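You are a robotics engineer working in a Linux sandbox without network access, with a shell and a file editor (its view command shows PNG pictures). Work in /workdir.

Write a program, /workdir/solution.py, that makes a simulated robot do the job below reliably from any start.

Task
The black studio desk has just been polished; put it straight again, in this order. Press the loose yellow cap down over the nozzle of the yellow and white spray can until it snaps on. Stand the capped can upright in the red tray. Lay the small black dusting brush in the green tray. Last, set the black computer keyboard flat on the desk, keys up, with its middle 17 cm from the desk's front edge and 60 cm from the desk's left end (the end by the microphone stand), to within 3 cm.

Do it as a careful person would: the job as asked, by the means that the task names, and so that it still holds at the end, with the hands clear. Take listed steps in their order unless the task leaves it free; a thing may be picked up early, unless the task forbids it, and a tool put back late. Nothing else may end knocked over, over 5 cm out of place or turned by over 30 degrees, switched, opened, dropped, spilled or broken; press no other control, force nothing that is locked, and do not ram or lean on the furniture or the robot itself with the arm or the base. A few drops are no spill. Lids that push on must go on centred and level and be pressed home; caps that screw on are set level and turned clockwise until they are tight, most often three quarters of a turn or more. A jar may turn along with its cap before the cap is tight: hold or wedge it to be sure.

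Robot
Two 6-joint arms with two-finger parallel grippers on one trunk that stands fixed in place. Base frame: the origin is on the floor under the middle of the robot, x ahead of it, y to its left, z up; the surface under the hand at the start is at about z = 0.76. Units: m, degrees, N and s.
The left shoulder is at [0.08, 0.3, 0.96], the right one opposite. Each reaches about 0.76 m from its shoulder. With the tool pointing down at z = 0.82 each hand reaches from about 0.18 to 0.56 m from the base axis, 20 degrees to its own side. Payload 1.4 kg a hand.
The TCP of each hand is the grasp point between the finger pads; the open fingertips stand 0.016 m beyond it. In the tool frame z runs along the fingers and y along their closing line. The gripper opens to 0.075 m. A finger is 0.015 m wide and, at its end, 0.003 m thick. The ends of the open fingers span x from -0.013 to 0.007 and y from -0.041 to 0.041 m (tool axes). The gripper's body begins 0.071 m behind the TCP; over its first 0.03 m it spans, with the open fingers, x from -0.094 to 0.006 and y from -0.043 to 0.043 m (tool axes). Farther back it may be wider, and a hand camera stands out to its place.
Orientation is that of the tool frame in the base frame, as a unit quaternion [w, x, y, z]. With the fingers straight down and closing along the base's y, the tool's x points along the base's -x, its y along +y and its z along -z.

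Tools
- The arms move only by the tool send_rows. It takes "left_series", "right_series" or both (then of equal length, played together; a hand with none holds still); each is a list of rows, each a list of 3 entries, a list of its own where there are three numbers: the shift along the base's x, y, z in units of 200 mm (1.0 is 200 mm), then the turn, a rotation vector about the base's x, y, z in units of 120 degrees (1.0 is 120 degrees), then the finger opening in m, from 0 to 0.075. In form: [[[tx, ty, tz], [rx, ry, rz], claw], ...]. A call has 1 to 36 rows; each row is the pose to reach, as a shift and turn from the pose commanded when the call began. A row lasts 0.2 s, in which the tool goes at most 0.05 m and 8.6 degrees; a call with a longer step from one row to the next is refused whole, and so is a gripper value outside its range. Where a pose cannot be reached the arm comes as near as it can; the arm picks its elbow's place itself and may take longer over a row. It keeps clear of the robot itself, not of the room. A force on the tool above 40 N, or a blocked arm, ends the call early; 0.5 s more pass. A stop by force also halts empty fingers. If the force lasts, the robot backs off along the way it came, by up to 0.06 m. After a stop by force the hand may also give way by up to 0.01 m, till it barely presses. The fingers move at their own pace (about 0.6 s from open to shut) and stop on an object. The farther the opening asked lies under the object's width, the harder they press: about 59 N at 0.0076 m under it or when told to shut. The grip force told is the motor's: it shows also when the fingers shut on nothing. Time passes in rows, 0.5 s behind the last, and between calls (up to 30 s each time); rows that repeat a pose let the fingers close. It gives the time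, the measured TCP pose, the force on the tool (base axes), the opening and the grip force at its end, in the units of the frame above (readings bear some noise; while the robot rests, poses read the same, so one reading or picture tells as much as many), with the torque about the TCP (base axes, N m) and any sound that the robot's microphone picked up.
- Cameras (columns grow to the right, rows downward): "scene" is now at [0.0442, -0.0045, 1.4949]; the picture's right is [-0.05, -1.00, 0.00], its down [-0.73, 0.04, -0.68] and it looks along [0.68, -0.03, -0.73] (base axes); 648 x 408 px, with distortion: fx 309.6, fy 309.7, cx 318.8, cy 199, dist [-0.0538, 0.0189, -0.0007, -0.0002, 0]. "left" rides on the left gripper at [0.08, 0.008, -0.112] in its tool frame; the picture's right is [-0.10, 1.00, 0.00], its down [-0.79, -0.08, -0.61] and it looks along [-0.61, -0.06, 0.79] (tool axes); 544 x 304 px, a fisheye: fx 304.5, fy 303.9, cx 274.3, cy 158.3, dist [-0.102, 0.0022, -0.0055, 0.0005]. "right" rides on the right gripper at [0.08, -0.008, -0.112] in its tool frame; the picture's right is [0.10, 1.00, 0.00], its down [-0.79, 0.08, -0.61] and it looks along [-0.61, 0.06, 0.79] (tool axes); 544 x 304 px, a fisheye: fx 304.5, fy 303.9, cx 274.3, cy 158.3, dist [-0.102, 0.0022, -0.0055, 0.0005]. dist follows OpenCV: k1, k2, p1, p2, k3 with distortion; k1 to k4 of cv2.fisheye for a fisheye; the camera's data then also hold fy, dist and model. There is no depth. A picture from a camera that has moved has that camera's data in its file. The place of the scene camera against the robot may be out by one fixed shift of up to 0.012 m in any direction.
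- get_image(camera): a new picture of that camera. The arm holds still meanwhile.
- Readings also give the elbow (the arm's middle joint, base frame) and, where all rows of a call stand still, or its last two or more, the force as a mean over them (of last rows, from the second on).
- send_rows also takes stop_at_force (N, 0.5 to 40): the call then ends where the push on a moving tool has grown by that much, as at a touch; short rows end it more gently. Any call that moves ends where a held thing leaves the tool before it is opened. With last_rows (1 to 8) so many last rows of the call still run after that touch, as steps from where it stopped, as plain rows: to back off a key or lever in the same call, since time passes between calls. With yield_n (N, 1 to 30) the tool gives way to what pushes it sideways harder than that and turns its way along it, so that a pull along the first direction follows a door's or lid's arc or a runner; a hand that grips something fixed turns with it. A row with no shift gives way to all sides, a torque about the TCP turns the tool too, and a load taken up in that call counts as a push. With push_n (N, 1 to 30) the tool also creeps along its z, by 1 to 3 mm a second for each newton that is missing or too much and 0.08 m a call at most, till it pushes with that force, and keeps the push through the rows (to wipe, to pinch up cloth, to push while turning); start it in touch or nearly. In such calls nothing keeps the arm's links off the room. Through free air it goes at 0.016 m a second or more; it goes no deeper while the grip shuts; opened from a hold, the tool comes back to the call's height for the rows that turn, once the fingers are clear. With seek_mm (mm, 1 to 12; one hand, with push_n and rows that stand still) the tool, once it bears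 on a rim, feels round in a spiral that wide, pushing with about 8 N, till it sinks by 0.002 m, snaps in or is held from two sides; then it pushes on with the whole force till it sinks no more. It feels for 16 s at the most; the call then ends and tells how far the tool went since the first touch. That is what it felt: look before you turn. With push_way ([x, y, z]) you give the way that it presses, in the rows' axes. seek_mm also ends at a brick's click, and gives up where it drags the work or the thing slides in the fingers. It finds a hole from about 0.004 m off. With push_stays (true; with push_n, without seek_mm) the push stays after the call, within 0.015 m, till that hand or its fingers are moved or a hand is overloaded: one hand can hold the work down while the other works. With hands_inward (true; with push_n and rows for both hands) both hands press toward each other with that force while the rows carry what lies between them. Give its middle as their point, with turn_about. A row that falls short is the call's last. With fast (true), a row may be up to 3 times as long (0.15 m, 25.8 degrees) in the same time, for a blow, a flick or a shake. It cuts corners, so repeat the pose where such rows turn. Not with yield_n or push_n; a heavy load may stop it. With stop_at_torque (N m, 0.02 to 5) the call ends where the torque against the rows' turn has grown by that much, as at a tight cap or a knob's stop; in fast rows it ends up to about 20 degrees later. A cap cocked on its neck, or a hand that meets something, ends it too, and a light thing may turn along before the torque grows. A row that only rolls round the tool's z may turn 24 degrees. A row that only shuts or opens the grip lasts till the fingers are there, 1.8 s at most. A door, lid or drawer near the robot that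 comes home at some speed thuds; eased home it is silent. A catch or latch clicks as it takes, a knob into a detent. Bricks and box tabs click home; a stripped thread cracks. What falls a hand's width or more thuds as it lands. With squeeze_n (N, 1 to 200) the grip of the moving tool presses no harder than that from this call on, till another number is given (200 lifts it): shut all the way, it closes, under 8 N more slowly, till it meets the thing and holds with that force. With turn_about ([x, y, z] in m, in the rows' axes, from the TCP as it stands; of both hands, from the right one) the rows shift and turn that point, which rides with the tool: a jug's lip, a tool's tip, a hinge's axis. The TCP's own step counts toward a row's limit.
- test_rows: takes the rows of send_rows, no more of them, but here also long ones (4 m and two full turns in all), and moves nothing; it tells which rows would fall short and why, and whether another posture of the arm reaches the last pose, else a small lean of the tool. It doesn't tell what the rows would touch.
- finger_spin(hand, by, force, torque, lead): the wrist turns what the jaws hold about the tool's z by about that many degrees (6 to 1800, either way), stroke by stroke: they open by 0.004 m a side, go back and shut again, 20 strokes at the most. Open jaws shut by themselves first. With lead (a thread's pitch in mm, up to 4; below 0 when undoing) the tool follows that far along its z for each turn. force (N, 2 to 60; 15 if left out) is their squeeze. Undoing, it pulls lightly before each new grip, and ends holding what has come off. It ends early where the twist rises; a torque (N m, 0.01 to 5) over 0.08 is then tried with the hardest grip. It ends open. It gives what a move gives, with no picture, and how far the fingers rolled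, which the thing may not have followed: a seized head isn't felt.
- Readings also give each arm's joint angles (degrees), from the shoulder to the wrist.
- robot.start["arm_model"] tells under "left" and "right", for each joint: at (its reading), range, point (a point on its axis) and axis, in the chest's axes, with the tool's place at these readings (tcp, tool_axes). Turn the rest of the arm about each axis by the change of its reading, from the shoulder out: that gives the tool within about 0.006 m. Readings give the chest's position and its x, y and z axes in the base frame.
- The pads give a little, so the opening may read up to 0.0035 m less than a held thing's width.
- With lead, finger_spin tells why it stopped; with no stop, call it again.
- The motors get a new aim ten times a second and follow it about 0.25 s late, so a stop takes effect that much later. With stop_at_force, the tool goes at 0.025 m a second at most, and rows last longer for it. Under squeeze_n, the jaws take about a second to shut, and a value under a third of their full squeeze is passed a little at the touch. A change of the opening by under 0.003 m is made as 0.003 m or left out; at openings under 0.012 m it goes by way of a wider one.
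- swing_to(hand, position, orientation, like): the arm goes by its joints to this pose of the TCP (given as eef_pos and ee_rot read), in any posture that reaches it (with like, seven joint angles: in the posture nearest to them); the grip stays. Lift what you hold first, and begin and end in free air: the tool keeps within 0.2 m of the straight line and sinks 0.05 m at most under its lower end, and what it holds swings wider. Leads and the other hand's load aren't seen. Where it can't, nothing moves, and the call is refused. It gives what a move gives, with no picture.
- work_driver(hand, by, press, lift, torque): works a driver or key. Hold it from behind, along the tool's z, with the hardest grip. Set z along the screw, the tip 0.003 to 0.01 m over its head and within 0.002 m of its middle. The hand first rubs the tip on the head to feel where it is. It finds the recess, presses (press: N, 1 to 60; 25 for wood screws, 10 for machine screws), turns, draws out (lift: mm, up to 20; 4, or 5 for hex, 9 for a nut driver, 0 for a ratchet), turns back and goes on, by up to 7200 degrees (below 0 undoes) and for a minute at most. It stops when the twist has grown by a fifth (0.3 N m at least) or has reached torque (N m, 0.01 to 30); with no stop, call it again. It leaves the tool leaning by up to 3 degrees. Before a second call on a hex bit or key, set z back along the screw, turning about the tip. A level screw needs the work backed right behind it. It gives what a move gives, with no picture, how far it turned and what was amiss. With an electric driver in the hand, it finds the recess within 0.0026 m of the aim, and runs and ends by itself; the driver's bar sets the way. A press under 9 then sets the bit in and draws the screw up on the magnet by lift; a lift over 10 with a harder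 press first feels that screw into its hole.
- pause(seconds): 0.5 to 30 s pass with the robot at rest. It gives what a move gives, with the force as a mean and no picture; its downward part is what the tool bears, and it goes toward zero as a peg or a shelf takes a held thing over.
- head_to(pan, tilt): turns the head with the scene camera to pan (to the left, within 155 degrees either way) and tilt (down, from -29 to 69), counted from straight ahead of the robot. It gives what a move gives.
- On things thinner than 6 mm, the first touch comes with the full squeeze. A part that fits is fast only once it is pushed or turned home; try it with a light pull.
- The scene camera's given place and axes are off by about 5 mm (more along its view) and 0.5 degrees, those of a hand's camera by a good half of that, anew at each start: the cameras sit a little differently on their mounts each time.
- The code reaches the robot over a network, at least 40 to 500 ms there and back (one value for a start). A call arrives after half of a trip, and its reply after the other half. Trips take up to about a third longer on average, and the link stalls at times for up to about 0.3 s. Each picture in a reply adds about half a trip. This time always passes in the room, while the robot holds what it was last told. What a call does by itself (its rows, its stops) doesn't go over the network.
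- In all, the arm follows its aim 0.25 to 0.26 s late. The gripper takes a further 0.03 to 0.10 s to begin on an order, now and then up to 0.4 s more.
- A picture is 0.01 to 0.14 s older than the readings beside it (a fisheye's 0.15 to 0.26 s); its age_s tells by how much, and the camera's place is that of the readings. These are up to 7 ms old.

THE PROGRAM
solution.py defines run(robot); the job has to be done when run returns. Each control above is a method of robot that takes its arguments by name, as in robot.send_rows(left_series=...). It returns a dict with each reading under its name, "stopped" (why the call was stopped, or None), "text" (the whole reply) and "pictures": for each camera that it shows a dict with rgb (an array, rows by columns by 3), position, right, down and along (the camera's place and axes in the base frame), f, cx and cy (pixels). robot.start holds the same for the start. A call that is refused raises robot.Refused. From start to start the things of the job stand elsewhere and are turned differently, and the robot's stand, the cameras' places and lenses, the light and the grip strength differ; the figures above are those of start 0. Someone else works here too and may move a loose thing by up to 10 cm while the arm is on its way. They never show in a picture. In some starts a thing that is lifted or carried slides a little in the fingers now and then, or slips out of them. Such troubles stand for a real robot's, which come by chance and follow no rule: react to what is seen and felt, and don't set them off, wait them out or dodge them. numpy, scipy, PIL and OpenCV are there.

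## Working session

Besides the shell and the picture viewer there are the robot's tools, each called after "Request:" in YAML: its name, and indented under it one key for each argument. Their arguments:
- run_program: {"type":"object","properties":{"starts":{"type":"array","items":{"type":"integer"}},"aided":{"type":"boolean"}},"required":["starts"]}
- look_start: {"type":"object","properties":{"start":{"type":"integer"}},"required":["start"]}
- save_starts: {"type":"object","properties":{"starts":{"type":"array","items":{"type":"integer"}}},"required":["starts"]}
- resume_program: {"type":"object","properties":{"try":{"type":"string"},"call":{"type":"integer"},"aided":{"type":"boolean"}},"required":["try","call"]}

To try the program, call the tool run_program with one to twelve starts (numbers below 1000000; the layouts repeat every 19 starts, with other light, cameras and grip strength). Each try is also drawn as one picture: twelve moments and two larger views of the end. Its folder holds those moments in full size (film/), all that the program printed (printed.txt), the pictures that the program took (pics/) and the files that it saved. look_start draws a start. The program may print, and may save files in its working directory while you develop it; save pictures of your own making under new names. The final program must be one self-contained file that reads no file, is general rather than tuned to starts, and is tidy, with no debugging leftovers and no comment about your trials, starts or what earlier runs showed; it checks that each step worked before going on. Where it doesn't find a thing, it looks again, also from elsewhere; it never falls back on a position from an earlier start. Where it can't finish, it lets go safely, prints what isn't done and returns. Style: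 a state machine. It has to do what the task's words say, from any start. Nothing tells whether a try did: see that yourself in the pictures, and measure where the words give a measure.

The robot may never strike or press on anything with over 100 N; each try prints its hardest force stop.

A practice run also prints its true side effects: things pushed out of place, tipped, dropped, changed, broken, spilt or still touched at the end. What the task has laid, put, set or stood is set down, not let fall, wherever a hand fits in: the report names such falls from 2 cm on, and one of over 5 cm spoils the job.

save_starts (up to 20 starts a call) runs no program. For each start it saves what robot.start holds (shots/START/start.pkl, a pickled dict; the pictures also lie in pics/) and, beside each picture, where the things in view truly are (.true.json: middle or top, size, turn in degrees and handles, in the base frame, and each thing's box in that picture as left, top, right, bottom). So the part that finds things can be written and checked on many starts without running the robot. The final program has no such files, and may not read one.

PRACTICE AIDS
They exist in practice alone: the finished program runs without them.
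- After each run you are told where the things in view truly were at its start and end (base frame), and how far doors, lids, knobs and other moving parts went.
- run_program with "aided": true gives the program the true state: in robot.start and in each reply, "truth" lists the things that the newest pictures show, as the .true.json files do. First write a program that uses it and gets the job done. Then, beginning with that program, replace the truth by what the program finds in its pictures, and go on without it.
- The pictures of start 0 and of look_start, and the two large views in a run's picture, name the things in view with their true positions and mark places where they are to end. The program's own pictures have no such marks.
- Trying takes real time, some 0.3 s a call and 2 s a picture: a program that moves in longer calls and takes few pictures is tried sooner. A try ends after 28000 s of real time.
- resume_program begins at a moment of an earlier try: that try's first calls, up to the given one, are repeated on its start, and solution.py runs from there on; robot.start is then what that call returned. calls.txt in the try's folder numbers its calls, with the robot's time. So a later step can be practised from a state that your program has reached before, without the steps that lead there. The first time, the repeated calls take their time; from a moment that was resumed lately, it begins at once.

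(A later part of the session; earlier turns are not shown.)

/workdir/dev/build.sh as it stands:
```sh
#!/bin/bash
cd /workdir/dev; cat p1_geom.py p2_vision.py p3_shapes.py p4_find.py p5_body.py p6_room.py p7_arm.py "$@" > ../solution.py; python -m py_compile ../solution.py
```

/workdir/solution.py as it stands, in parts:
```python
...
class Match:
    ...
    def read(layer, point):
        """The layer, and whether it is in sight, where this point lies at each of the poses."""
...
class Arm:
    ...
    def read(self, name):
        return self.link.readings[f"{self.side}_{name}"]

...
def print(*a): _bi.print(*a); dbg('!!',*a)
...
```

View /workdir/pics/a.png

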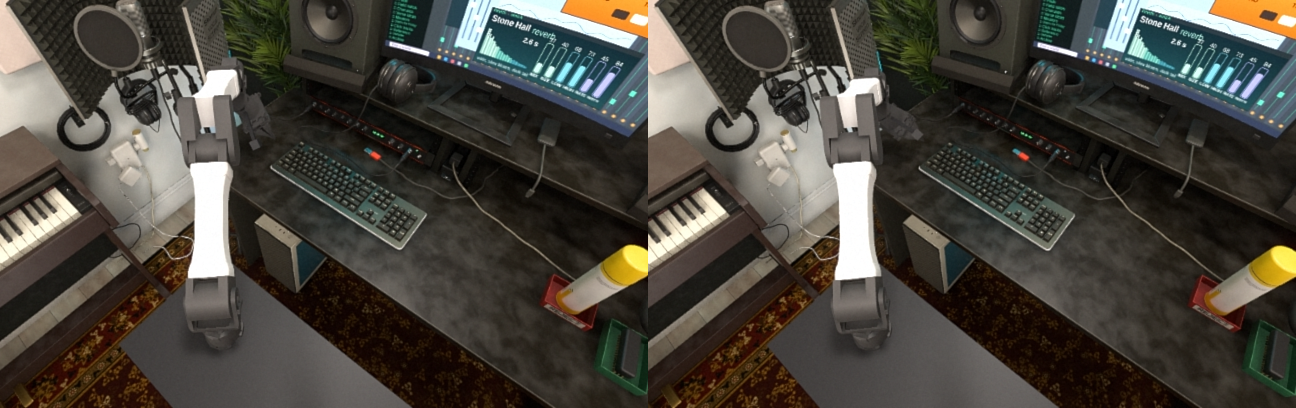

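```bash
cd /workdir/dev && cat p1_geom.py p2_vision.py
```

```text
"""Puts the studio desk straight: caps the spray can, stands it in the red tray, lays the brush in
the green tray, and pushes the keyboard to its place.

Things are found by searching the pictures for their shapes, and measured by fitting the shapes'
edges. The same fit corrects the cameras, and with them the right hand's true pose. The right hand
does the fine work by sight; the left one pushes the keyboard. `Job` is the state machine.
Units are metres, degrees and newtons unless said otherwise.
"""
import collections
import contextlib
import functools
import itertools

import cv2
import numpy as np
from scipy.spatial.transform import Rotation

DESK_Z = 0.76
UP = np.array([0.0, 0.0, 1.0])


# ---------------------------------------------------------------- geometry

def unit(v):
    v = np.asarray(v, float)
    return v / (np.linalg.norm(v, axis=-1, keepdims=True) + 1e-12)


def turn(vector):
    """Rotation matrix of a rotation vector in radians."""
    return cv2.Rodrigues(np.asarray(vector, float))[0]


def turn_vector(matrix):
    return Rotation.from_matrix(matrix).as_rotvec()


def about_z(degrees):
    return turn(UP * np.radians(degrees))


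def turn_onto(a, b):
    """Shortest rotation that takes direction a to direction b."""
    a, b = unit(a), unit(b)
    axis = np.cross(a, b)
    return turn(unit(axis) * np.arctan2(np.linalg.norm(axis), a @ b))


def wrap(degrees, period=360.0):
    return (degrees + period / 2) % period - period / 2


def heading(v):
    return float(np.degrees(np.arctan2(v[1], v[0])))


def off_segment(points, a, b):
    """How near the points come to the straight piece from a to b."""
    share = np.clip((np.atleast_2d(points) - a) @ (b - a) / ((b - a) @ (b - a)), 0, 1)
    return float(np.linalg.norm(points - a - share[:, None] * (b - a), axis=1).min())


def level(degrees):
    """Horizontal unit vector with this heading."""
    return about_z(degrees)[:, 0]


def tool_axes(yaw, pitch=0.0):
    """Fingers down, then swung up by pitch toward the heading yaw."""
    return about_z(yaw) @ turn([0.0, -np.radians(pitch), 0.0]) @ np.diag([-1.0, 1.0, -1.0])


class Pose:
    """A rigid placement: position p and axes R."""

    def __init__(self, p=(0, 0, 0), R=None):
        self.p = np.array(p, float)
        self.R = np.eye(3) if R is None else np.array(R, float)

    def __matmul__(self, other):
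        return Pose(self.p + self.R @ other.p, self.R @ other.R)

    def inv(self):
        return Pose(-self.R.T @ self.p, self.R.T)

    def apply(self, points):
        return np.asarray(points, float) @ self.R.T + self.p

    def local(self, points):
        return (np.asarray(points, float) - self.p) @ self.R

    def shifted(self, by):
        return Pose(self.p + by, self.R)

    def nudged(self, delta):
        """Shifted by delta[:3] and turned by delta[3:] about its own origin, in base axes."""
        return Pose(self.p + delta[:3], turn(delta[3:]) @ self.R)

    def minus(self, other):
        return np.r_[self.p - other.p, turn_vector(self.R @ other.R.T)]

    @property
    def yaw(self):
        return heading(self.R[:, 0])

    @property
    def tilt(self):
        return float(np.degrees(np.arccos(np.clip(self.R[2, 2], -1, 1))))


def on_desk(x, y, yaw=0.0):
    return Pose([x, y, DESK_Z], about_z(yaw))


def block(x, y, z):
    """Corners of the box with these coordinate ranges."""
    return np.array([[a, b, c] for a in x for b in y for c in z], float)


def skin(corners, spacing=0.012):
    """Points all over the faces of a solid with a box's eight corners."""
    corners = corners.reshape(2, 2, 2, 3)
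    counts = [int(np.linalg.norm(np.diff(corners, axis=k), axis=-1).max() / spacing) + 2 for k in range(3)]
    a, b, c = [np.linspace([1, 0], [0, 1], n) for n in counts]
    outer = np.ones(counts, bool)
    outer[1:-1, 1:-1, 1:-1] = False
    return np.einsum("ia,jb,kc,abcd->ijkd", a, b, c, corners)[outer]


def lathe(profile, count=48):
    """Surface points of a solid of revolution, from (radius, height) pairs."""
    angle = np.linspace(0, 2 * np.pi, count, endpoint=False)
    return np.concatenate([np.c_[r * np.cos(angle), r * np.sin(angle), np.full(count, z)]
                           for r, z in profile])


class Kinematics:
    """One arm's joints, from the model that the robot tells at its start. `error` is a shift of
    the whole arm, then the degrees by which the three wrist joints stand beyond their readings."""

    def __init__(self, model, chest, error=np.zeros(6)):
        keep = np.linalg.norm(model["axis"], axis=1) > 0.5
        self.keep, self.error = keep, error
        self.rest = np.array(model["at"])[keep] - np.r_[0, 0, 0, error[3:]]
        self.range = np.array(model["range"])[keep]
        self.points = np.array(model["point"])[keep] + chest + error[:3]
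        self.axes = unit(np.array(model["axis"])[keep])
        self.tool = Pose(np.array(model["tcp"]) + chest + error[:3],
                         Rotation.from_matrix(np.array(model["tool_axes"]).T).as_matrix())

    def forward(self, q):
        """The tool's pose, the joints' places and the Jacobian."""
        link, points, axes = Pose(), [], []
        for point, axis, angle in zip(self.points, self.axes, np.radians(q - self.rest)):
            points.append(link.apply(point))
            axes.append(link.R @ axis)
            R = turn(axis * angle)
            link = link @ Pose(point - R @ point, R)
        tool, points, axes = link @ self.tool, np.array(points), np.array(axes)
        return tool, points, np.vstack([np.cross(axes, tool.p - points).T, axes.T])

    def inverse(self, goal, q=None):
        """Joint angles that reach the pose, or None."""
        q = self.rest.copy() if q is None else np.array(q, float)
        weight = np.array([1, 1, 1, 0.2, 0.2, 0.2])
        for _ in range(40):
            tool, _, jacobian = self.forward(q)
            error = goal.minus(tool) * weight
            if np.linalg.norm(error) < 5e-4:
                return q
            jacobian = jacobian * weight[:, None]
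            step = np.degrees(np.linalg.solve(jacobian.T @ jacobian + 1e-4 * np.eye(6), jacobian.T @ error))
            q = np.clip(q + step * min(1.0, 25 / (np.abs(step).max() + 1e-9)), *self.range.T)
        return None


# ---------------------------------------------------------------- pictures

class Movable:
    """Something whose pose a fit may change: near `prior`, within `spread` (m and radians).
    If it has a `carrier`, both are given in the carrier's frame."""
    carrier = None

    def __init__(self, pose, spread):
        self.pose = self.prior = pose
        self.spread = np.array(spread, float)

    def prior_equations(self, slots):
        """How far it is from its prior, and how that changes as the movers in `slots` move."""
        rows = np.zeros((6, 6 * len(slots)))
        if self.carrier is None:
            rows[:, slots[self]] = np.eye(6)
            return rows, self.pose.minus(self.prior)
        carrier, lever = self.carrier.pose, np.eye(6)
        lever[:3, 3:] = np.cross(np.eye(3), self.pose.p - carrier.p).T
        rows[:, slots[self]] = np.kron(np.eye(2), carrier.R.T)
        rows[:, slots[self.carrier]] = -rows[:, slots[self]] @ lever
        return rows, (carrier.inv() @ self.pose).minus(self.prior)


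def spread(xy, z, tilt, yaw):
    return np.r_[xy, xy, z, np.radians([tilt, tilt, yaw])]


FIXED = np.zeros(6)


def lens_pose(picture):
    axes = np.array([picture["right"], picture["down"], picture["along"]], float).T
    return Pose(picture["position"], Rotation.from_matrix(axes).as_matrix())


class View(Movable):
    """A picture. Its pose is that of the camera's carrier, on which the lens sits at `mount`;
    `told` is where the robot reads that carrier, and `free` is where the picture is of use."""

    def __init__(self, picture, mount=Pose()):
        self.mount = mount
        self.told = lens_pose(picture) @ mount.inv()
        super().__init__(self.told, FIXED)
        self.K = np.array([[picture["f"], 0, picture["cx"]],
                           [0, picture.get("fy", picture["f"]), picture["cy"]], [0, 0, 1.0]])
        self.dist = np.array(picture["dist"], float)
        self.fisheye = picture["model"] == "fisheye"
        self.rgb = np.asarray(picture["rgb"])[..., :3].astype(np.float32)
        self.free = np.zeros(self.rgb.shape[:2], np.float32)
        self.free[2:-2, 2:-2] = 1
        if self.fisheye:
            v, u = np.indices(self.free.shape)
            self.free[np.hypot(u - picture["cx"], v - picture["cy"]) > 0.88 * picture["f"]] = 0
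        self.layers = {}

    @property
    def lens(self):
        return self.pose @ self.mount

    def project(self, points):
        c, d = self.lens.local(points), self.dist
        if self.fisheye:
            r = np.hypot(c[..., 0], c[..., 1]) + 1e-12
            t = np.minimum(np.arctan2(r, c[..., 2]), 1.35)
            t2 = t * t
            k = t * (1 + t2 * (d[0] + t2 * (d[1] + t2 * (d[2] + t2 * d[3])))) / r
            x, y = c[..., 0] * k, c[..., 1] * k
        else:
            depth = np.maximum(c[..., 2], np.hypot(c[..., 0], c[..., 1]) / 1.9 + 1e-9)
            a, b = c[..., 0] / depth, c[..., 1] / depth
            r2 = a * a + b * b
            k = 1 + r2 * (d[0] + r2 * (d[1] + r2 * d[4]))
            x = a * k + 2 * d[2] * a * b + d[3] * (r2 + 2 * a * a)
            y = b * k + d[2] * (r2 + 2 * b * b) + 2 * d[3] * a * b
        return np.stack([self.K[0, 0] * x + self.K[0, 2], self.K[1, 1] * y + self.K[1, 2]], -1)

    def layer(self, name):
        """A one-channel picture in which things of one colour are bright."""
        if name not in self.layers:
            self.layers[name] = np.ascontiguousarray(LAYERS[name](*np.moveaxis(self.rgb, -1, 0)), np.float32)
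        return self.layers[name]

    def paint_hull(self, mask, points, value, margin):
        """Fills the outline of a convex solid, widened by margin pixels."""
        ring = hull_points(points, self.lens.p)
        if ring is None:
            return
        ring = np.concatenate(np.linspace(ring, np.roll(ring, -1, 0), 6, axis=1))
        outline = [np.round(self.project(ring)).astype(np.int32)]
        cv2.fillPoly(mask, outline, value)
        if margin:
            cv2.polylines(mask, outline, True, value, 2 * margin)


def ratio(a, b):
    return 255 * a / (b + 25)


def shade(r, g, b):
    """Brightness on a scale on which equal contrasts are equal steps."""
    return 60 * np.log(0.3 * r + 0.59 * g + 0.11 * b + 8)


def colourful(r, g, b):
    most = np.maximum(np.maximum(r, g), b)
    return ratio(most - np.minimum(np.minimum(r, g), b), most)


def busy(r, g, b):
    picture = shade(r, g, b)
    return cv2.GaussianBlur(np.abs(picture - cv2.GaussianBlur(picture, (0, 0), 1.5)), (0, 0), 2)


def rough(r, g, b):
    picture = cv2.GaussianBlur(shade(r, g, b), (0, 0), 0.8)
    return np.hypot(*np.gradient(picture))


def yellow(r, g, b):
    return np.maximum(np.minimum(r, 1.25 * g) * 0.3 + np.minimum(g, r) * 0.7 - b, 0)


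def gaps_closed(picture, size):
    return cv2.morphologyEx(cv2.GaussianBlur(picture, (0, 0), 0.8), cv2.MORPH_CLOSE, np.ones(size))


LAYERS = {
    "shade": shade,
    "any": lambda r, g, b: cv2.GaussianBlur(35 * np.log(np.dstack([r, g, b]) + 8), (0, 0), 1.0),
    "colourful": colourful,
    "busy": busy,
    "rough": rough,
    "plain": lambda r, g, b: shade(r, g, b) - 1.5 * np.maximum(colourful(r, g, b) - 60, 0),
    "white": lambda r, g, b: np.minimum(np.minimum(r, g), b),
    "pale": lambda r, g, b: np.minimum(r, g),
    "yellow": yellow,
    "warm": lambda r, g, b: gaps_closed(60 * np.log((r + 8) / (b + 8)), (1, 9)),
    "sandy": lambda r, g, b: gaps_closed(yellow(r, g, b), (5, 5)),
    "yellowish": lambda r, g, b: ratio(np.maximum(np.minimum(r, g) - b, 0), np.maximum(r, g)),
    "red": lambda r, g, b: ratio(np.maximum(r - np.maximum(g, b), 0), r + 25),
    "green": lambda r, g, b: ratio(np.maximum(g - 0.75 * r - 0.25 * b, 0), g + 25),
}


def sample(image, pixels):
    """Bilinear values of an image at an array of pixel positions; 0 outside it."""
    flat = np.ascontiguousarray(pixels, np.float32).reshape(-1, 2)
    count = len(flat)
    flat = np.concatenate([flat, np.zeros((-count % 1024, 2), np.float32)]).reshape(-1, 1024, 2)
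    values = cv2.remap(image, flat, None, cv2.INTER_LINEAR) if count else np.zeros((0, 1024) + image.shape[2:])
    return values.reshape((-1,) + image.shape[2:])[:count].reshape(pixels.shape[:-1] + image.shape[2:])


def hull_points(points, eye):
    """The points of a convex solid that form its outline as seen from eye, in order."""
    ahead = unit(points.mean(0) - eye)
    c = (points - eye) @ turn_onto(UP, ahead)
    if c[:, 2].min() < 1e-3:
        return None
    return points[cv2.convexHull((1000 * c[:, :2] / c[:, 2:]).astype(np.float32), returnPoints=False)[:, 0]]


# ---------------------------------------------------------------- edges and fitting

class Edge:
    """Points along an edge of a thing. In the named layer it is brighter, by `contrast` or more,
    on the side away from `outward`. It is not sought farther off than `reach`."""

    def __init__(self, points, tangents, outward, layer, contrast, weight=1.0, reach=0.06):
        self.points = points
        self.tangents = np.broadcast_to(tangents, points.shape)
        self.outward = np.broadcast_to(outward, points.shape)
        self.layer, self.contrast, self.weight, self.reach = layer, contrast, weight, reach

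    def only(self, keep):
        return Edge(self.points[keep], self.tangents[keep], self.outward[keep],
                    self.layer, self.contrast, self.weight, self.reach)

    def in_picture(self, view, pose):
        """The points in the base frame, their pixels and the outward normals there."""
        world = pose.apply(self.points)
        pixels = view.project(world)
        along = unit(view.project(world + 1e-4 * self.tangents @ pose.R.T) - pixels)
        normal = along[:, ::-1] * [1, -1]
        out = view.project(world + 1e-4 * self.outward @ pose.R.T) - pixels
        return world, pixels, normal * np.where((normal * out).sum(1) < 0, -1, 1)[:, None]


def line_edge(a, b, outward, *style, step=0.004, **more):
    a, b = np.array(a, float), np.array(b, float)
    count = max(2, int(np.linalg.norm(b - a) / step))
    return Edge(a + ((np.arange(count) + 0.5) / count)[:, None] * (b - a), unit(b - a), outward, *style, **more)


def arc_edge(radius, z, eye, outward, *style, half=62, **more):
    """The part of a ring round the z axis that faces the eye."""
    angle = np.radians(heading(eye) + np.linspace(-half, half, 17))
    c, s = np.cos(angle), np.sin(angle)
    return Edge(np.c_[radius * c, radius * s, np.full_like(c, z)], np.c_[-s, c, 0 * c], outward, *style, **more)


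def outline_edge(solid, eye, *style, count=80, **more):
    ring = hull_points(solid, eye)
    if ring is None:
        return Edge(np.zeros((0, 3)), UP, UP, *style, **more)
    ring = np.vstack([ring, ring[:1]])
    length = np.r_[0, np.cumsum(np.linalg.norm(np.diff(unit(ring - eye), axis=0), axis=1))]
    at = (np.arange(count) + 0.5) / count * length[-1]
    i = np.searchsorted(length, at) - 1
    part = (at - length[i]) / (length[i + 1] - length[i])
    points = ring[i] + part[:, None] * (ring[i + 1] - ring[i])
    return Edge(points, unit(ring[i + 1] - ring[i]), unit(points - solid.mean(0)), *style, **more)


def unhidden(edge, box, eye):
    """The part of an edge that a box does not hide from the eye."""
    rays = edge.points[:, None] + np.linspace(0.002, 0.05, 17)[:, None] * unit(eye - edge.points)[:, None]
    return edge.only(~((rays > box.min(0)) & (rays < box.max(0))).all(2).any(1))


class Thing(Movable):
    """A shape at a pose, found with some `merit`. After a fit, `seen` holds for each view the
    shares of its edges that were in sight and that lay on edges of the picture."""

    def __init__(self, shape, pose, merit=1.0):
        super().__init__(pose, FIXED)
        self.shape, self.merit = shape, merit
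        self.seen = {}

    def support(self, view):
        return self.seen.get(view, (0.0, 0.0))[1]

    def in_sight(self, view):
        return self.seen.get(view, (0.0, 0.0))[0]


def sight_mask(view, thing, things):
    """Where in the picture neither the robot, nor a nearer thing, nor one of its colour hides this thing."""
    mask, eye = view.free.copy(), view.lens.p
    for other in things:
        if other is not thing and thing.pose.p[2] < other.pose.p[2] + 0.1:
            above = other.pose.p[2] > thing.pose.p[2] + 0.01 or other.shape.height > 3 * thing.shape.height
            margin = other.shape.reach + thing.shape.reach if above else 0.0
            alike = thing.shape.is_round and other.shape.is_round and abs(thing.pose.p[2] - other.pose.p[2]) < 0.1
            for part in other.shape.parts:
                part = other.pose.apply(part)
                nearer = np.hypot(*(part.mean(0) - eye)[:2]) < np.hypot(*(thing.pose.p - eye)[:2]) + min(margin, 0.1)
                if nearer or alike:
                    view.paint_hull(mask, part, 0, 2)
    return mask


def falls(inside, outside):
    """By how much a layer falls from inside to outside; in a layer of colours, by how much it differs."""
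    return inside - outside if inside.ndim == 2 else np.linalg.norm(inside - outside, axis=2)


def best_shift(view, shape, pose, mask, shifts):
    """The shift of a pose at which the shape's edges lie best on the picture's, the shorter
    the better. Returns about how many of their points do so, and the shifted pose."""
    merit = -400 * np.linalg.norm(shifts, axis=1)
    for edge in shape.edges(pose.local(view.lens.p)):
        world, _, normal = edge.in_picture(view, pose)
        pixels = view.project(world + shifts[:, None])
        fall = falls(*(sample(view.layer(edge.layer), pixels + side * normal) for side in (-2, 2)))
        fits = np.where(sample(mask, pixels) > 0.99, np.clip(fall / (5 * edge.contrast), 0, 1), 0.4)
        merit += edge.weight * fits.sum(1)
    return merit.max(), pose.shifted(shifts[merit.argmax()])


def match_edge(view, pose, edge, mask, reach):
    """Seeks each point's edge within reach pixels along its normal."""
    world, pixels, normal = edge.in_picture(view, pose)
    steps = np.arange(-reach - 1.5, reach + 1.75, 0.5)
    line = pixels[:, None] + steps[None, :, None] * normal[:, None]
    values, clear = sample(view.layer(edge.layer), line), sample(mask, line) > 0.99
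    fall, clear = falls(values[:, :-4], values[:, 4:]), clear[:, :-4] & clear[:, 4:]
    peak = (fall[:, 1:-1] >= fall[:, :-2]) & (fall[:, 1:-1] > fall[:, 2:]) & clear[:, 1:-1]
    places = steps[3:-3]
    merit = peak * np.sqrt(np.maximum(fall[:, 1:-1], 0)) * np.exp(-0.5 * (places / (1.2 * reach)) ** 2)
    best, rows = merit.argmax(1), np.arange(len(world))
    before, top, after = fall[rows, best], fall[rows, best + 1], fall[rows, best + 2]
    offset = places[best] + 0.25 * (before - after) / np.minimum(before - 2 * top + after, -1e-6)
    visible = clear[:, clear.shape[1] // 2]
    found = visible & (merit[rows, best] > 0) & (top > edge.contrast)
    strength = np.clip(top / (2.5 * edge.contrast), 0, 1) * found
    return world, pixels, normal, np.where(found, offset, 0.0), strength, visible


def edge_equations(view, thing, things, reach):
    """How a thing's edges miss the picture's, and how that changes as the thing or the view moves.
    Edges are sought within reach m."""
    mask, found, total, in_sight, on_edge = sight_mask(view, thing, things), [], 1e-9, 0, 0
    scale = view.K[0, 0] / np.linalg.norm(thing.pose.apply(thing.shape.high * UP) - view.lens.p)
    for edge in thing.shape.edges(thing.pose.local(view.lens.p)):
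        if not len(edge.points):
            continue
        span = int(np.clip(round(min(reach, edge.reach) * scale), 2, 45))
        world, pixels, normal, offset, strength, visible = match_edge(view, thing.pose, edge, mask, span)
        total, in_sight = total + len(world), in_sight + visible.sum()
        on_edge += ((strength > 0) & (np.abs(offset) < max(1.25, 0.001 * scale))).sum()
        slope = ((view.project(world[:, None] + 1e-4 * np.eye(3)) - pixels[:, None]) * normal[:, None]).sum(2) / 1e-4
        found.append(np.c_[slope, np.cross(world - thing.pose.p, slope), -slope, np.cross(slope, world - view.pose.p),
                           offset, strength * edge.weight, np.full(len(world), span)])
    thing.seen[view] = (in_sight / total, on_edge / max(in_sight, 1))
    return np.concatenate(found or [np.zeros((0, 15))])


def fit(views, things, scenery=(), reaches=(0.016, 0.011, 0.007, 0.004, 0.002, 0.001, 0.001)):
    """Moves the free poses of views and things until the things' edges lie on the pictures'.
    The scenery only hides them."""
    movers = list(views) + list(things)
    slot = {m: slice(6 * i, 6 * i + 6) for i, m in enumerate(movers)}
    spreads = np.concatenate([m.spread for m in movers])
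    free = spreads > 0
    for reach in reaches:
        table = [np.zeros((0, len(spreads) + 3))]
        for view, thing in itertools.product(views, things):
            equations = edge_equations(view, thing, [*things, *scenery], reach)
            rows = np.zeros((len(equations), len(spreads) + 3))
            rows[:, slot[thing]], rows[:, slot[view]], rows[:, -3:] = np.split(equations, [6, 12], axis=1)
            table.append(rows)
        table = np.concatenate(table)
        rows, (offsets, weights, pixels) = table[:, :-3][:, free], table[:, -3:].T
        ties, away = (np.concatenate(parts)[free] for parts in zip(*(m.prior_equations(slot) for m in movers)))
        ties, away, step = ties[:, free] / spreads[free, None], away / spreads[free], np.zeros(free.sum())
        for width in (1.0, 0.5, 0.3, 0.25, 0.25):
            w = weights / (0.7 + 0.25 * pixels) ** 2 / (1 + ((offsets - rows @ step) / (width * pixels)) ** 2) ** 1.5
            step = np.linalg.solve(rows.T @ (rows * w[:, None]) + ties.T @ ties, rows.T @ (w * offsets) - ties.T @ away)
        delta = np.zeros(len(spreads))
        delta[free] = step
        for m in movers:
            m.pose = m.pose.nudged(delta[slot[m]])
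```

```bash
cd /workdir/dev && cat p4_find.py p5_body.py p6_room.py
```

```text
# ---------------------------------------------------------------- searching a picture

class Match:
    """How like a shape the picture is at a pose (0 to 1), and what share of it is in sight."""

    def __init__(self, pose, likeness, in_sight):
        self.pose, self.likeness, self.in_sight = pose, float(likeness), float(in_sight)
        self.merit = self.likeness * min(1.0, 0.6 + self.in_sight)


def is_hollow(view, end):
    """Whether this end of the cap, with z outward, is the open one. Where it borders on the flank,
    the thin rim falls sharply into the dark inside, while the closed end's corner fades softly."""
    ways = np.array([level(heading(end.local(view.lens.p)) + off) for off in np.linspace(-55, 55, 15)])
    spokes = np.arange(0.018, 0.0375, 0.0005)[:, None, None] * ways
    shades = sample(view.layer("shade"), view.project(end.apply(spokes)))
    return bool(np.median((shades[3:] - shades[:-3]).max(0) / (np.ptp(shades, axis=0) + 3)) > 0.37)


def search(view, shape, mask, middle, reach, yaws):
    """The best match among upright poses within reach (along x and y) of the middle."""
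    reach = np.broadcast_to(reach, 2)
    tiles = np.ceil(reach / max(0.09, np.ptp(shape.solid[:, 1]))).astype(int)
    x, y = [(np.arange(n) * 2 + 1 - n) * r / n for n, r in zip(tiles, reach)]
    return max((search_tile(view, shape, mask, middle + offset, reach / tiles, yaws) for offset in lattice(x, y, 0)),
               key=lambda match: match.merit)


def search_tile(view, shape, mask, middle, reach, yaws):
    step, eye = shape.step, view.lens.p - middle
    nx, ny = np.ceil(reach / step).astype(int)
    rim = int((shape.reach + 0.03) / step)
    ground = np.stack(np.meshgrid(np.arange(-nx - rim, nx + rim + 1), np.arange(-ny - rim, ny + rim + 1), [0],
                                  indexing="ij"), -1)[:, :, 0] * step + middle
    plans = {}

    def read(layer, point):
        """The layer, and whether it is in sight, where this point lies at each of the poses."""
        key = (layer, round(point[2], 4))
        if key not in plans:
            pixels = view.project(ground + point[2] * UP)
            plans[key] = sample(view.layer(layer), pixels), (sample(mask, pixels) > 0.99).astype(np.float32)
        i, j = np.round(point[:2] / step).astype(int) + rim
        return [plan[i:i + 2 * nx + 1, j:j + 2 * ny + 1] for plan in plans[key]]

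    best = (-1.0, None)
    for yaw in [heading(eye)] if shape.is_round else yaws:
        axes, likeness, in_sight = about_z(yaw), 1.0, 0.0
        marks = shape.marks_from(eye @ axes)
        for mark in marks:
            total = seen = 0.0
            for k, point in enumerate(mark.points @ axes.T):
                value, clear = read(mark.layer, point)
                if mark.against is not None:
                    other, also = read(mark.layer, axes @ mark.against[k])
                    value, clear = value - other, clear * also
                total = total + clear * np.clip((value - mark.none) / (mark.full - mark.none), 0, 1)
                seen = seen + clear
            doubt = 0.25 * (len(mark.points) - seen)
            likeness = likeness * (0.03 + 0.97 * (total + 0.7 * doubt) / (seen + doubt))
            in_sight = in_sight + seen / len(mark.points) / len(marks)
        likeness = likeness ** (1 / len(marks))
        merit = cv2.GaussianBlur(likeness * np.minimum(1, 0.6 + in_sight), (0, 0), 0.6)
        i, j = np.unravel_index(merit.argmax(), merit.shape)
        if merit[i, j] > best[0]:
            best = (merit[i, j], Match(Pose(ground[i + rim, j + rim], axes), likeness[i, j], in_sight[i, j]))
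    return best[1]


# ---------------------------------------------------------------- the robot's own shape

FINGER = [(0.016, -0.013, 0.003), (-0.012, -0.026, 0.008), (-0.031, -0.046, 0.014),
          (-0.050, -0.094, 0.023), (-0.071, -0.094, 0.025)]  # sections: z, least x, thickness
PALM = block((-0.094, 0.009), (-0.045, 0.045), (-0.101, -0.061))
ROLL_MOTOR = block((-0.075, -0.013), (-0.031, 0.031), (-0.2, -0.101))
BRACKET = block((-0.013, 0.07), (-0.014, 0.014), (-0.136, -0.118))
HAND_CAMERA = block((0.066, 0.102), (-0.024, 0.024), (-0.138, -0.1))
WRIST_CENTRE = np.array([-0.044, 0.0, -0.166])  # in the tool's frame
WRIST = [block((-0.091, -0.031), (-0.031, 0.031), (-0.07, 0.031)),  # in the wrist's frame: its motor
         block((-0.036, 0.036), (-0.045, 0.045), (-0.114, -0.04))]  # and its hinge
WRIST_SKIN = np.vstack([skin(solid) for solid in WRIST])


def finger_solids(opening):
    sections = [block((x, 0.007), (opening / 2, opening / 2 + thick), (z,)) for z, x, thick in FINGER]
    return [np.vstack(pair) * [1, side, 1] for side in (-1, 1) for pair in zip(sections, sections[1:])]


def hand_solids(opening):
    return finger_solids(opening) + [PALM, ROLL_MOTOR, BRACKET, HAND_CAMERA]


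@functools.lru_cache(maxsize=None)
def hand_skin(opening):
    return np.vstack([skin(solid) for solid in hand_solids(opening)])


def link_solids(joints):
    """Hulls round an arm's links, from the places of its joints."""
    ball = lathe([(0.035, -0.055), (0.065, 0.0), (0.035, 0.055)], 8)
    lifted = [0.6 * joints[2] + 0.4 * joints[3] + 0.045 * UP + ball]
    return ([np.vstack([a + ball, b + ball]) for a, b in zip(joints[:2], joints[1:3])]
            + [np.vstack([joints[2] + ball, joints[3] + 0.75 * ball] + lifted),
               np.vstack([joints[3] + 0.7 * ball, joints[4] + 0.7 * ball])])


# ---------------------------------------------------------------- what is known of the room

EQUIPMENT = [Shape(block((0.39, 0.9), (-2.0, 0.3), (0, 0.8))),  # in the desk's frame: the shelf,
             Shape(block((0.22, 0.9), (-2.0, -1.35), (0, 0.21))),  # the instruments on the right,
             Shape(block((-0.1, 0.9), (0.03, 0.5), (-0.7, 0.8)))]  # the microphone stand
STAND = Shape(block((-0.3, 0.158), (-0.43, 0.43), (0, 0.857)))  # what the robot keeps free round its stand
LEVEL_SHIFTS = lattice(np.arange(-12, 13), np.arange(-12, 13), 0) * 0.001  # by which the brush is sought,
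SLIDES = lattice(np.arange(-22, 23), (-1, 0, 1), np.arange(-22, 23)) * 0.0015  # and a held thing, in the tool's axes
UNKNOWN_HAND = spread(0.005, 0.005, 4.0, 4.0)  # how far from its readings it may be
AGREES_WELL, AGREES_AT_ALL = 0.78, 0.58  # see Room.agreement


class Trouble(Exception):
    """A step did not go as it should."""


class Room:
    """The desk and the job's things, by name, where the pictures last showed them."""

    def __init__(self):
        self.things, self.earlier = {}, {}

    def forget(self):
        self.earlier.update(self.things)
        self.things = {}

    def __getitem__(self, name):
        if name not in self.things:
            raise Trouble(f"the {name} is not to be seen")
        return self.things[name]

    def __contains__(self, name):
        return name in self.things

    @property
    def small(self):
        return [name for name in self.things if name not in ("desk", "keyboard")]

    def match(self, name, shape, views, middle, reach, turn_range=90.0):
        """Searches the pictures, less the other things, for an upright shape within reach and
        turn_range of the pose `middle`; returns what is most like it."""
        yaws, matches = middle.yaw + np.arange(-turn_range, turn_range, shape.yaw_step), []
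        beside_trays = shape.is_black and middle.p[2] < DESK_Z + Tray.floor / 2
        others = [thing for other, thing in self.things.items()
                  if other not in (name, "desk") and (beside_trays or not isinstance(thing.shape, Tray))]
        for view in views:
            mask = view.free.copy()
            for other in others:
                view.paint_hull(mask, other.pose.apply(other.shape.solid), 0, 1)
            matches.append(search(view, shape, mask, middle.p, reach, yaws))
        best = max(matches, key=lambda match: match.merit)
        return Thing(shape, best.pose, best.merit)

    def keep(self, name, *matches):
        """Takes the best of the matches for the thing, or forgets it if none is good enough."""
        self.things.pop(name, None)
        best = max(matches, key=lambda thing: thing.merit)
        if best.merit >= best.shape.sure:
            self.things[name] = best
        return name in self

    def find(self, name, *how):
        return self.keep(name, self.match(name, *how))

    def find_tray(self, name, shape, views, *area):
        """Partly hidden, a tray may fit two ways round: then it counts as turned as it was before."""
        best = self.match(name, shape, views, *area)
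        if name in self.earlier:
            as_before = self.match(name, shape, views, self.earlier[name].pose, 0.012, 10.0)
            best = as_before if as_before.merit > max(best.merit - 0.05, shape.sure) else best
        self.keep(name, best)

    def pick_by_outline(self, name, view, guesses, play):
        """Fits each guess, a shape and a rough pose, to a near view, and takes the best for the thing."""
        del self.things[name]
        others, view.spread, options = list(self.things.values()), FIXED, []
        for shape, pose in guesses:
            thing = Thing(shape, pose)
            _, thing.pose = best_shift(view, shape, pose, sight_mask(view, thing, others), LEVEL_SHIFTS)
            thing.prior, thing.spread = thing.pose, play
            fit([view], [thing], others)
            options.append(thing)
        self.things[name] = max(options, key=lambda thing: thing.in_sight(view) * (thing.support(view) - 0.5))
        return self[name]

    def tell_how_brush_lies(self, view):
        """From a near view of a fallen brush's tufts, finds where its stock is."""
        tufts = self["brush"].pose
        guesses = [(shape, tufts @ Pose([0, -shape.tufts[:, 1].mean(), 0])) for shape in FALLEN_BRUSHES.values()]
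        self.pick_by_outline("brush", view, guesses, spread(0.003, 0.0, 0.0, 4.0))

    def tell_how_cap_lies(self, view):
        """From a near view, finds whether a fallen cap stands or lies, and which way round."""
        place = self["cap"].pose
        guesses = [(CAP_ON_HEAD, place)] + [(CAP_ON_SIDE, Pose(place.p, about_z(yaw))) for yaw in range(0, 180, 20)]
        cap = self.pick_by_outline("cap", view, guesses, spread(0.008, 0.006, 0.0, 10.0))
        if cap.shape is CAP_ON_SIDE:
            facing = cap.pose @ Pose(R=about_z(180 * (cap.pose.local(view.lens.p)[0] < 0)))
            end = facing @ Pose([Cap.height / 2, 0, Cap.radius], turn([0, np.pi / 2, 0]))
            cap.pose = facing @ Pose(R=about_z(180 * is_hollow(view, end)))
        elif not is_hollow(view, cap.pose.shifted(Cap.height * UP)):
            cap.shape = Cap()
        cap.pose.p[2] = DESK_Z

    def line_up(self, view, held=None):
        """Brings a picture of unknown error roughly onto the coloured things. What is held goes along."""
        before, carried = view.pose, [self[held]] if held else []
        coloured = [Thing(thing.shape, thing.pose) for thing in self.things.values()
                    if not thing.shape.is_black and thing not in carried]
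        fit([view], coloured, carried, reaches=(0.045, 0.032, 0.022, 0.015, 0.01, 0.006))
        for thing in carried:
            thing.pose = view.pose @ before.inv() @ thing.pose

    def follow_slide(self, name, view):
        """Where a held thing's edges show plainly that it has slid or swung in the fingers, follows it."""
        thing = self[name]
        mask = sight_mask(view, thing, self.things.values())
        slides = SLIDES[np.linalg.norm(SLIDES, axis=1) < 0.034] @ view.pose.R.T
        stayed, _ = best_shift(view, thing.shape, thing.pose, mask, slides[np.linalg.norm(slides, axis=1) < 0.005])
        options = [(stayed + 8, thing.pose)]
        for pitch in (-14, -7, 0, 7, 14):
            swung = view.pose @ Pose(R=turn([0, np.radians(pitch), 0])) @ view.pose.inv() @ thing.pose
            merit, pose = best_shift(view, thing.shape, swung, mask, slides[slides[:, 2] < 0.007])
            options.append((merit - 0.4 * abs(pitch), pose))
        _, thing.pose = max(options, key=lambda option: option[0])

    def refine(self, views, names, held=None, loose=0.0015):
        """Fits the cameras and the named things to the pictures. What is held rides with the last view."""
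        for name in names:
            thing = self[name]
            thing.seen, thing.carrier = {}, views[-1] if name == held else None
            if thing.carrier:
                thing.prior, thing.spread = thing.carrier.pose.inv() @ thing.pose, thing.shape.play
            else:
                yaw = 0.0 if thing.shape.is_round else min(4.0, np.degrees(0.7 * loose / thing.shape.reach))
                thing.prior, thing.spread = thing.pose, spread(loose, 0.0, 0.0, yaw)
            if isinstance(thing.shape, Brush) and np.linalg.norm(views[-1].lens.p - thing.pose.p) < Brush.near:
                mask = sight_mask(views[-1], thing, self.things.values())
                _, thing.pose = best_shift(views[-1], thing.shape, thing.pose, mask, LEVEL_SHIFTS)
        fit(views, [self[name] for name in names], [thing for name, thing in self.things.items() if name not in names])

    def measure(self, views, held, loose):
        """Refines all small things. If the hand's picture then disagrees with them, it is lined up
        afresh; where that does not help, the first fit stands."""
        hand, movers = views[-1], [*views, *(self[name] for name in self.small)]
        before = [mover.pose for mover in movers]
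        for play in (hand.spread, UNKNOWN_HAND, hand.spread):
            for mover, pose in zip(movers, before):
                mover.pose = pose
            hand.spread = play
            if play is UNKNOWN_HAND:
                self.line_up(hand, held)
            self.refine(views, self.small, held, loose)
            if self.agreement(hand) > AGREES_WELL:
                return

    def agreement(self, view):
        """The share of the standing things' edges that the last fit found; near 1 if few are in sight."""
        standing = [self[name] for name in self.small if not self[name].carrier]
        return np.average([1.0, *(thing.support(view) for thing in standing)],
                          weights=[0.4, *(thing.in_sight(view) for thing in standing)])

    def shows(self, name, views):
        """Whether the pictures of the last fit show the thing where it is thought to be."""
        thing = self[name]
        return any(thing.in_sight(view) > 0.25 and thing.support(view) > thing.shape.enough for view in views)

    def lacks(self, name, views):
        """Whether they show its place plainly, and empty."""
        thing = self[name]
        return not self.shows(name, views) and any(thing.in_sight(view) > 0.8 and thing.support(view) < 0.4
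                                                   for view in views)

    def clearance(self, points, ignore=()):
        """How far the points keep from the job's things, the desk's equipment and the robot's stand."""
        nearest = STAND.distance(points).min()
        for name, thing in self.things.items():
            for shape in () if name in ignore else EQUIPMENT if name == "desk" else [thing.shape]:
                nearest = min(nearest, shape.distance(thing.pose.local(points)).min())
        return float(nearest)
```

```bash
cd /workdir/dev && ./build.sh p8_job.py && cd /tmp && python -c "exec(open('/workdir/solution.py').read()); print('loads')" && awk 'length>120' /workdir/solution.py | wc -l; wc -l /workdir/solution.py; python -m pyflakes /workdir/solution.py 2>&1 | head; grep -nE "open\(|pickle|truth|savez|imwrite|sleep" /workdir/solution.py; python - <<'E'
import ast,re
src=open('/workdir/solution.py').read()
t=ast.parse(src)
names=set()
for n in ast.walk(t):
    if isinstance(n,(ast.FunctionDef,ast.ClassDef)): names.add(n.name)
    if isinstance(n,ast.Assign):
        for x in n.targets:
            for y in ast.walk(x):
                if isinstance(y,ast.Name): names.add(y.id)
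                if isinstance(y,ast.Attribute): names.add(y.attr)
print([n for n in sorted(names) if len(re.findall(r'\b'+n+r'\b',src))<2])
E
```

```text
loads
0
2262 /workdir/solution.py
python3.13: No module named pyflakes
['__contains__', '__getitem__', '__matmul__']
```

Request:
run_program:
  starts: [112,113,114,115,116,117,118,119,120,121,122,123]
  aided: false

```text
start 112: the program ran to its end; ended at 342 s after 265 calls; force stops 0; side effects: none; picture: runs/051_start112/film.png
truly, at the start (base frame, m): furniture polish can middle [0.529, 0.002, 0.857], turned -163.0 degrees; reject tray top [0.58, -0.18, 0.763], turned -90.0 degrees; dusting brush middle [0.487, -0.17, 0.777], turned -86.0 degrees; tested tray top [0.53, -0.3, 0.763], turned 0.0 degrees; computer keyboard middle [0.471, 0.355, 0.768], turned -91.0 degrees; studio desk middle [0.76, -0.572, 0.384], turned -90.0 degrees; right control key middle [0.423, 0.297, 0.784], slid to -0.0 (shut 0.0, open 0.004); menu key middle [0.423, 0.321, 0.784], slid to -0.0 (shut 0.0, open 0.004); left key middle [0.422, 0.272, 0.784], slid to -0.0 (shut 0.0, open 0.004); right shift key middle [0.442, 0.311, 0.784], slid to -0.0 (shut 0.0, open 0.004); function key middle [0.423, 0.344, 0.784], slid to -0.0 (shut 0.0, open 0.004); down key middle [0.422, 0.253, 0.784], slid to -0.0 (shut 0.0, open 0.004); slash key middle [0.442, 0.346, 0.784], slid to -0.0 (shut 0.0, open 0.004); enter key middle [0.46, 0.306, 0.784], slid to -0.0 (shut 0.0, open 0.004); up key middle [0.441, 0.253, 0.784], slid to -0.0 (shut 0.0, open 0.004); right alt key middle [0.424, 0.367, 0.784], slid to -0.0 (shut 0.0, open 0.004)
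truly, at the end (base frame, m): furniture polish can middle [0.582, -0.182, 0.86], turned -166.0 degrees; reject tray top [0.58, -0.18, 0.763], turned -90.0 degrees; dusting brush middle [0.533, -0.301, 0.78], turned 0.0 degrees; tested tray top [0.53, -0.3, 0.763], turned 0.0 degrees; computer keyboard middle [0.521, 0.258, 0.768], turned -88.0 degrees; studio desk middle [0.76, -0.572, 0.384], turned -90.0 degrees; microfiber cloth middle [0.468, -0.502, 0.763], its own corners [[0.358, -0.409, 0.763], [0.374, -0.606, 0.763], [0.571, -0.591, 0.766], [0.556, -0.395, 0.763]], 100% lying open; metronome weight middle [0.61, -0.575, 0.902], slid to 0.04 (shut 0.0, open 0.075); metronome rod middle [0.61, -0.575, 0.877], turned to 0.0 degrees (shut 0.0, open 22.0); tested tray middle [0.53, -0.3, 0.772], turned 0.0 degrees; lid middle [0.582, -0.182, 0.953], turned -83.0 degrees; metronome middle [0.649, -0.575, 0.86], turned -90.0 degrees; wireless mouse middle [0.67, -0.35, 0.779], turned -90.0 degrees; reject tray middle [0.58, -0.18, 0.772], turned -90.0 degrees
truly, parts that move: right control key slides from 0 (shut) to 4 (open) mm: -0 at the start, -0 to -0 on the way, -0 at the end; menu key slides from 0 (shut) to 4 (open) mm: -0 at the start, -0 to -0 on the way, -0 at the end; left key slides from 0 (shut) to 4 (open) mm: -0 at the start, -0 to -0 on the way, -0 at the end; right shift key slides from 0 (shut) to 4 (open) mm: -0 at the start, -0 to -0 on the way, -0 at the end; function key slides from 0 (shut) to 4 (open) mm: -0 at the start, -0 to -0 on the way, -0 at the end; down key slides from 0 (shut) to 4 (open) mm: -0 at the start, -0 to -0 on the way, -0 at the end; slash key slides from 0 (shut) to 4 (open) mm: -0 at the start, -0 to -0 on the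 way, -0 at the end; enter key slides from 0 (shut) to 4 (open) mm: -0 at the start, -0 to -0 on the way, -0 at the end
lay_brush: no clear way to the green tray
The desk is put straight.

start 113: the program ran to its end; ended at 317 s after 208 calls; force stops 0; side effects: none; picture: runs/051_start113/film.png
truly, at the start (base frame, m): furniture polish can middle [0.553, -0.06, 0.857], turned 116.0 degrees; reject tray top [0.53, -0.23, 0.763], turned -90.0 degrees; dusting brush middle [0.398, -0.26, 0.777], turned 159.0 degrees; tested tray top [0.48, -0.35, 0.763], turned 0.0 degrees; computer keyboard middle [0.366, 0.203, 0.768], turned -91.0 degrees; studio desk middle [0.71, -0.622, 0.384], turned -90.0 degrees; five key middle [0.395, 0.31, 0.784], slid to -0.0 (shut 0.0, open 0.004); six key middle [0.395, 0.291, 0.784], slid to -0.0 (shut 0.0, open 0.004); t key middle [0.376, 0.301, 0.784], slid to -0.0 (shut 0.0, open 0.004); f four key middle [0.419, 0.31, 0.784], slid to -0.0 (shut 0.0, open 0.004); four key middle [0.395, 0.329, 0.784], slid to -0.0 (shut 0.0, open 0.004); r key middle [0.376, 0.32, 0.784], slid to -0.0 (shut 0.0, open 0.004); y key middle [0.376, 0.282, 0.784], slid to -0.0 (shut 0.0, open 0.004); seven key middle [0.394, 0.273, 0.784], slid to -0.0 (shut 0.0, open 0.004); f five key middle [0.419, 0.282, 0.784], slid to -0.0 (shut 0.0, open 0.004); f three key middle [0.42, 0.328, 0.784], slid to -0.0 (shut 0.0, open 0.004)
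truly, at the end (base frame, m): furniture polish can middle [0.53, -0.231, 0.86], turned 113.0 degrees; reject tray top [0.53, -0.23, 0.763], turned -90.0 degrees; dusting brush middle [0.479, -0.35, 0.78], turned -179.0 degrees; tested tray top [0.48, -0.35, 0.763], turned 0.0 degrees; computer keyboard middle [0.466, 0.198, 0.768], turned -90.0 degrees; studio desk middle [0.71, -0.622, 0.384], turned -90.0 degrees; microfiber cloth middle [0.418, -0.552, 0.763], its own corners [[0.308, -0.459, 0.763], [0.324, -0.656, 0.763], [0.521, -0.641, 0.766], [0.506, -0.445, 0.763]], 100% lying open; tested tray middle [0.48, -0.35, 0.772], turned 0.0 degrees; lid middle [0.53, -0.231, 0.953], turned -96.0 degrees; metronome rod middle [0.56, -0.625, 0.877], turned to 0.0 degrees (shut 0.0, open 22.0); metronome middle [0.599, -0.625, 0.86], turned -90.0 degrees; wireless mouse middle [0.62, -0.4, 0.779], turned -90.0 degrees; reject tray middle [0.53, -0.23, 0.772], turned -90.0 degrees; charging plug middle [0.599, -0.253, 0.763], turned -100.0 degrees
truly, parts that move: five key slides from 0 (shut) to 4 (open) mm: -0 at the start, -0 to -0 on the way, -0 at the end; six key slides from 0 (shut) to 4 (open) mm: -0 at the start, -0 to -0 on the way, -0 at the end; t key slides from 0 (shut) to 4 (open) mm: -0 at the start, -0 to -0 on the way, -0 at the end; f four key slides from 0 (shut) to 4 (open) mm: -0 at the start, -0 to -0 on the way, -0 at the end; four key slides from 0 (shut) to 4 (open) mm: -0 at the start, -0 to -0 on the way, -0 at the end; r key slides from 0 (shut) to 4 (open) mm: -0 at the start, -0 to -0 on the way, -0 at the end; y key slides from 0 (shut) to 4 (open) mm: -0 at the start, -0 to -0 on the way, -0 at the end; seven key slides from 0 (shut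) to 4 (open) mm: -0 at the start, -0 to -0 on the way, -0 at the end
The desk is put straight.

start 114: the program ran to its end; ended at 367 s after 263 calls; force stops 0; side effects: none; picture: runs/051_start114/film.png
truly, at the start (base frame, m): furniture polish can middle [0.547, -0.022, 0.857], turned 81.0 degrees; reject tray top [0.53, -0.13, 0.763], turned -90.0 degrees; dusting brush middle [0.413, -0.145, 0.777], turned -149.0 degrees; tested tray top [0.48, -0.25, 0.763], turned 0.0 degrees; computer keyboard middle [0.418, 0.46, 0.768], turned -91.0 degrees; studio desk middle [0.71, -0.522, 0.384], turned -90.0 degrees; keypad five key middle [0.406, 0.297, 0.784], slid to -0.0 (shut 0.0, open 0.004); keypad two key middle [0.387, 0.297, 0.784], slid to -0.0 (shut 0.0, open 0.004); keypad four key middle [0.406, 0.315, 0.784], slid to -0.0 (shut 0.0, open 0.004); keypad one key middle [0.387, 0.315, 0.784], slid to -0.0 (shut 0.0, open 0.004); keypad six key middle [0.405, 0.278, 0.784], slid to -0.0 (shut 0.0, open 0.004); keypad eight key middle [0.424, 0.296, 0.784], slid to -0.0 (shut 0.0, open 0.004); keypad three key middle [0.387, 0.278, 0.784], slid to -0.0 (shut 0.0, open 0.004); keypad seven key middle [0.425, 0.315, 0.784], slid to -0.0 (shut 0.0, open 0.004); keypad zero key middle [0.368, 0.306, 0.784], slid to -0.0 (shut 0.0, open 0.004); keypad nine key middle [0.424, 0.278, 0.784], slid to -0.0 (shut 0.0, open 0.004)
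truly, at the end (base frame, m): furniture polish can middle [0.532, -0.133, 0.86], turned 86.0 degrees; reject tray top [0.53, -0.13, 0.763], turned -90.0 degrees; dusting brush middle [0.483, -0.248, 0.78], turned -178.0 degrees; tested tray top [0.48, -0.25, 0.763], turned 0.0 degrees; computer keyboard middle [0.469, 0.305, 0.768], turned -90.0 degrees; studio desk middle [0.71, -0.522, 0.384], turned -90.0 degrees; microfiber cloth middle [0.418, -0.452, 0.763], its own corners [[0.308, -0.359, 0.763], [0.324, -0.556, 0.763], [0.521, -0.541, 0.766], [0.506, -0.345, 0.763]], 100% lying open; metronome weight middle [0.56, -0.525, 0.902], slid to 0.04 (shut 0.0, open 0.075); metronome rod middle [0.56, -0.525, 0.877], turned to 0.0 degrees (shut 0.0, open 22.0); metronome middle [0.599, -0.525, 0.86], turned -90.0 degrees; tested tray middle [0.48, -0.25, 0.772], turned 0.0 degrees; lid middle [0.532, -0.133, 0.953], turned -95.0 degrees; metronome winding key middle [0.61, -0.596, 0.79], turned to 0.0 degrees (shut 0.0, open 360.0); wireless mouse middle [0.62, -0.3, 0.779], turned -90.0 degrees; control key middle [0.422, 0.504, 0.784], slid to -0.0 (shut 0.0, open 0.004); system key middle [0.422, 0.481, 0.784], slid to -0.0 (shut 0.0, open 0.004)
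truly, parts that move: keypad five key slides from 0 (shut) to 4 (open) mm: -0 at the start, -0 to -0 on the way, -0 at the end; keypad two key slides from 0 (shut) to 4 (open) mm: -0 at the start, -0 to -0 on the way, -0 at the end; keypad four key slides from 0 (shut) to 4 (open) mm: -0 at the start, -0 to -0 on the way, -0 at the end; keypad one key slides from 0 (shut) to 4 (open) mm: -0 at the start, -0 to -0 on the way, -0 at the end; keypad six key slides from 0 (shut) to 4 (open) mm: -0 at the start, -0 to -0 on the way, -0 at the end; keypad eight key slides from 0 (shut) to 4 (open) mm: -0 at the start, -0 to -0 on the way, -0 at the end; keypad three key slides from 0 (shut) to 4 (open) mm: -0 at the start, -0 to -0 on the way, -0 at the end; keypad seven key slides from 0 (shut) to 4 (open) mm: -0 at the start, -0 to -0 on the way, -0 at the end
The desk is put straight.

start 115: the program ran to its end; ended at 330 s after 276 calls; force stops 0; side effects: none; picture: runs/051_start115/film.png
truly, at the start (base frame, m): furniture polish can middle [0.481, -0.136, 0.857], turned 95.0 degrees; reject tray top [0.53, -0.23, 0.763], turned -90.0 degrees; dusting brush middle [0.336, -0.289, 0.777], turned -139.0 degrees; tested tray top [0.48, -0.35, 0.763], turned 0.0 degrees; computer keyboard middle [0.429, 0.331, 0.768], turned -91.0 degrees; studio desk middle [0.71, -0.622, 0.384], turned -90.0 degrees; right shift key middle [0.4, 0.287, 0.784], slid to -0.0 (shut 0.0, open 0.004); menu key middle [0.381, 0.297, 0.784], slid to -0.0 (shut 0.0, open 0.004); slash key middle [0.4, 0.322, 0.784], slid to -0.0 (shut 0.0, open 0.004); quote key middle [0.419, 0.312, 0.784], slid to -0.0 (shut 0.0, open 0.004); function key middle [0.381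, 0.32, 0.784], slid to -0.0 (shut 0.0, open 0.004); enter key middle [0.418, 0.282, 0.784], slid to -0.0 (shut 0.0, open 0.004); right control key middle [0.381, 0.273, 0.784], slid to -0.0 (shut 0.0, open 0.004); semicolon key middle [0.419, 0.331, 0.784], slid to -0.0 (shut 0.0, open 0.004); close bracket key middle [0.437, 0.298, 0.784], slid to -0.0 (shut 0.0, open 0.004); period key middle [0.4, 0.341, 0.784], slid to -0.0 (shut 0.0, open 0.004)
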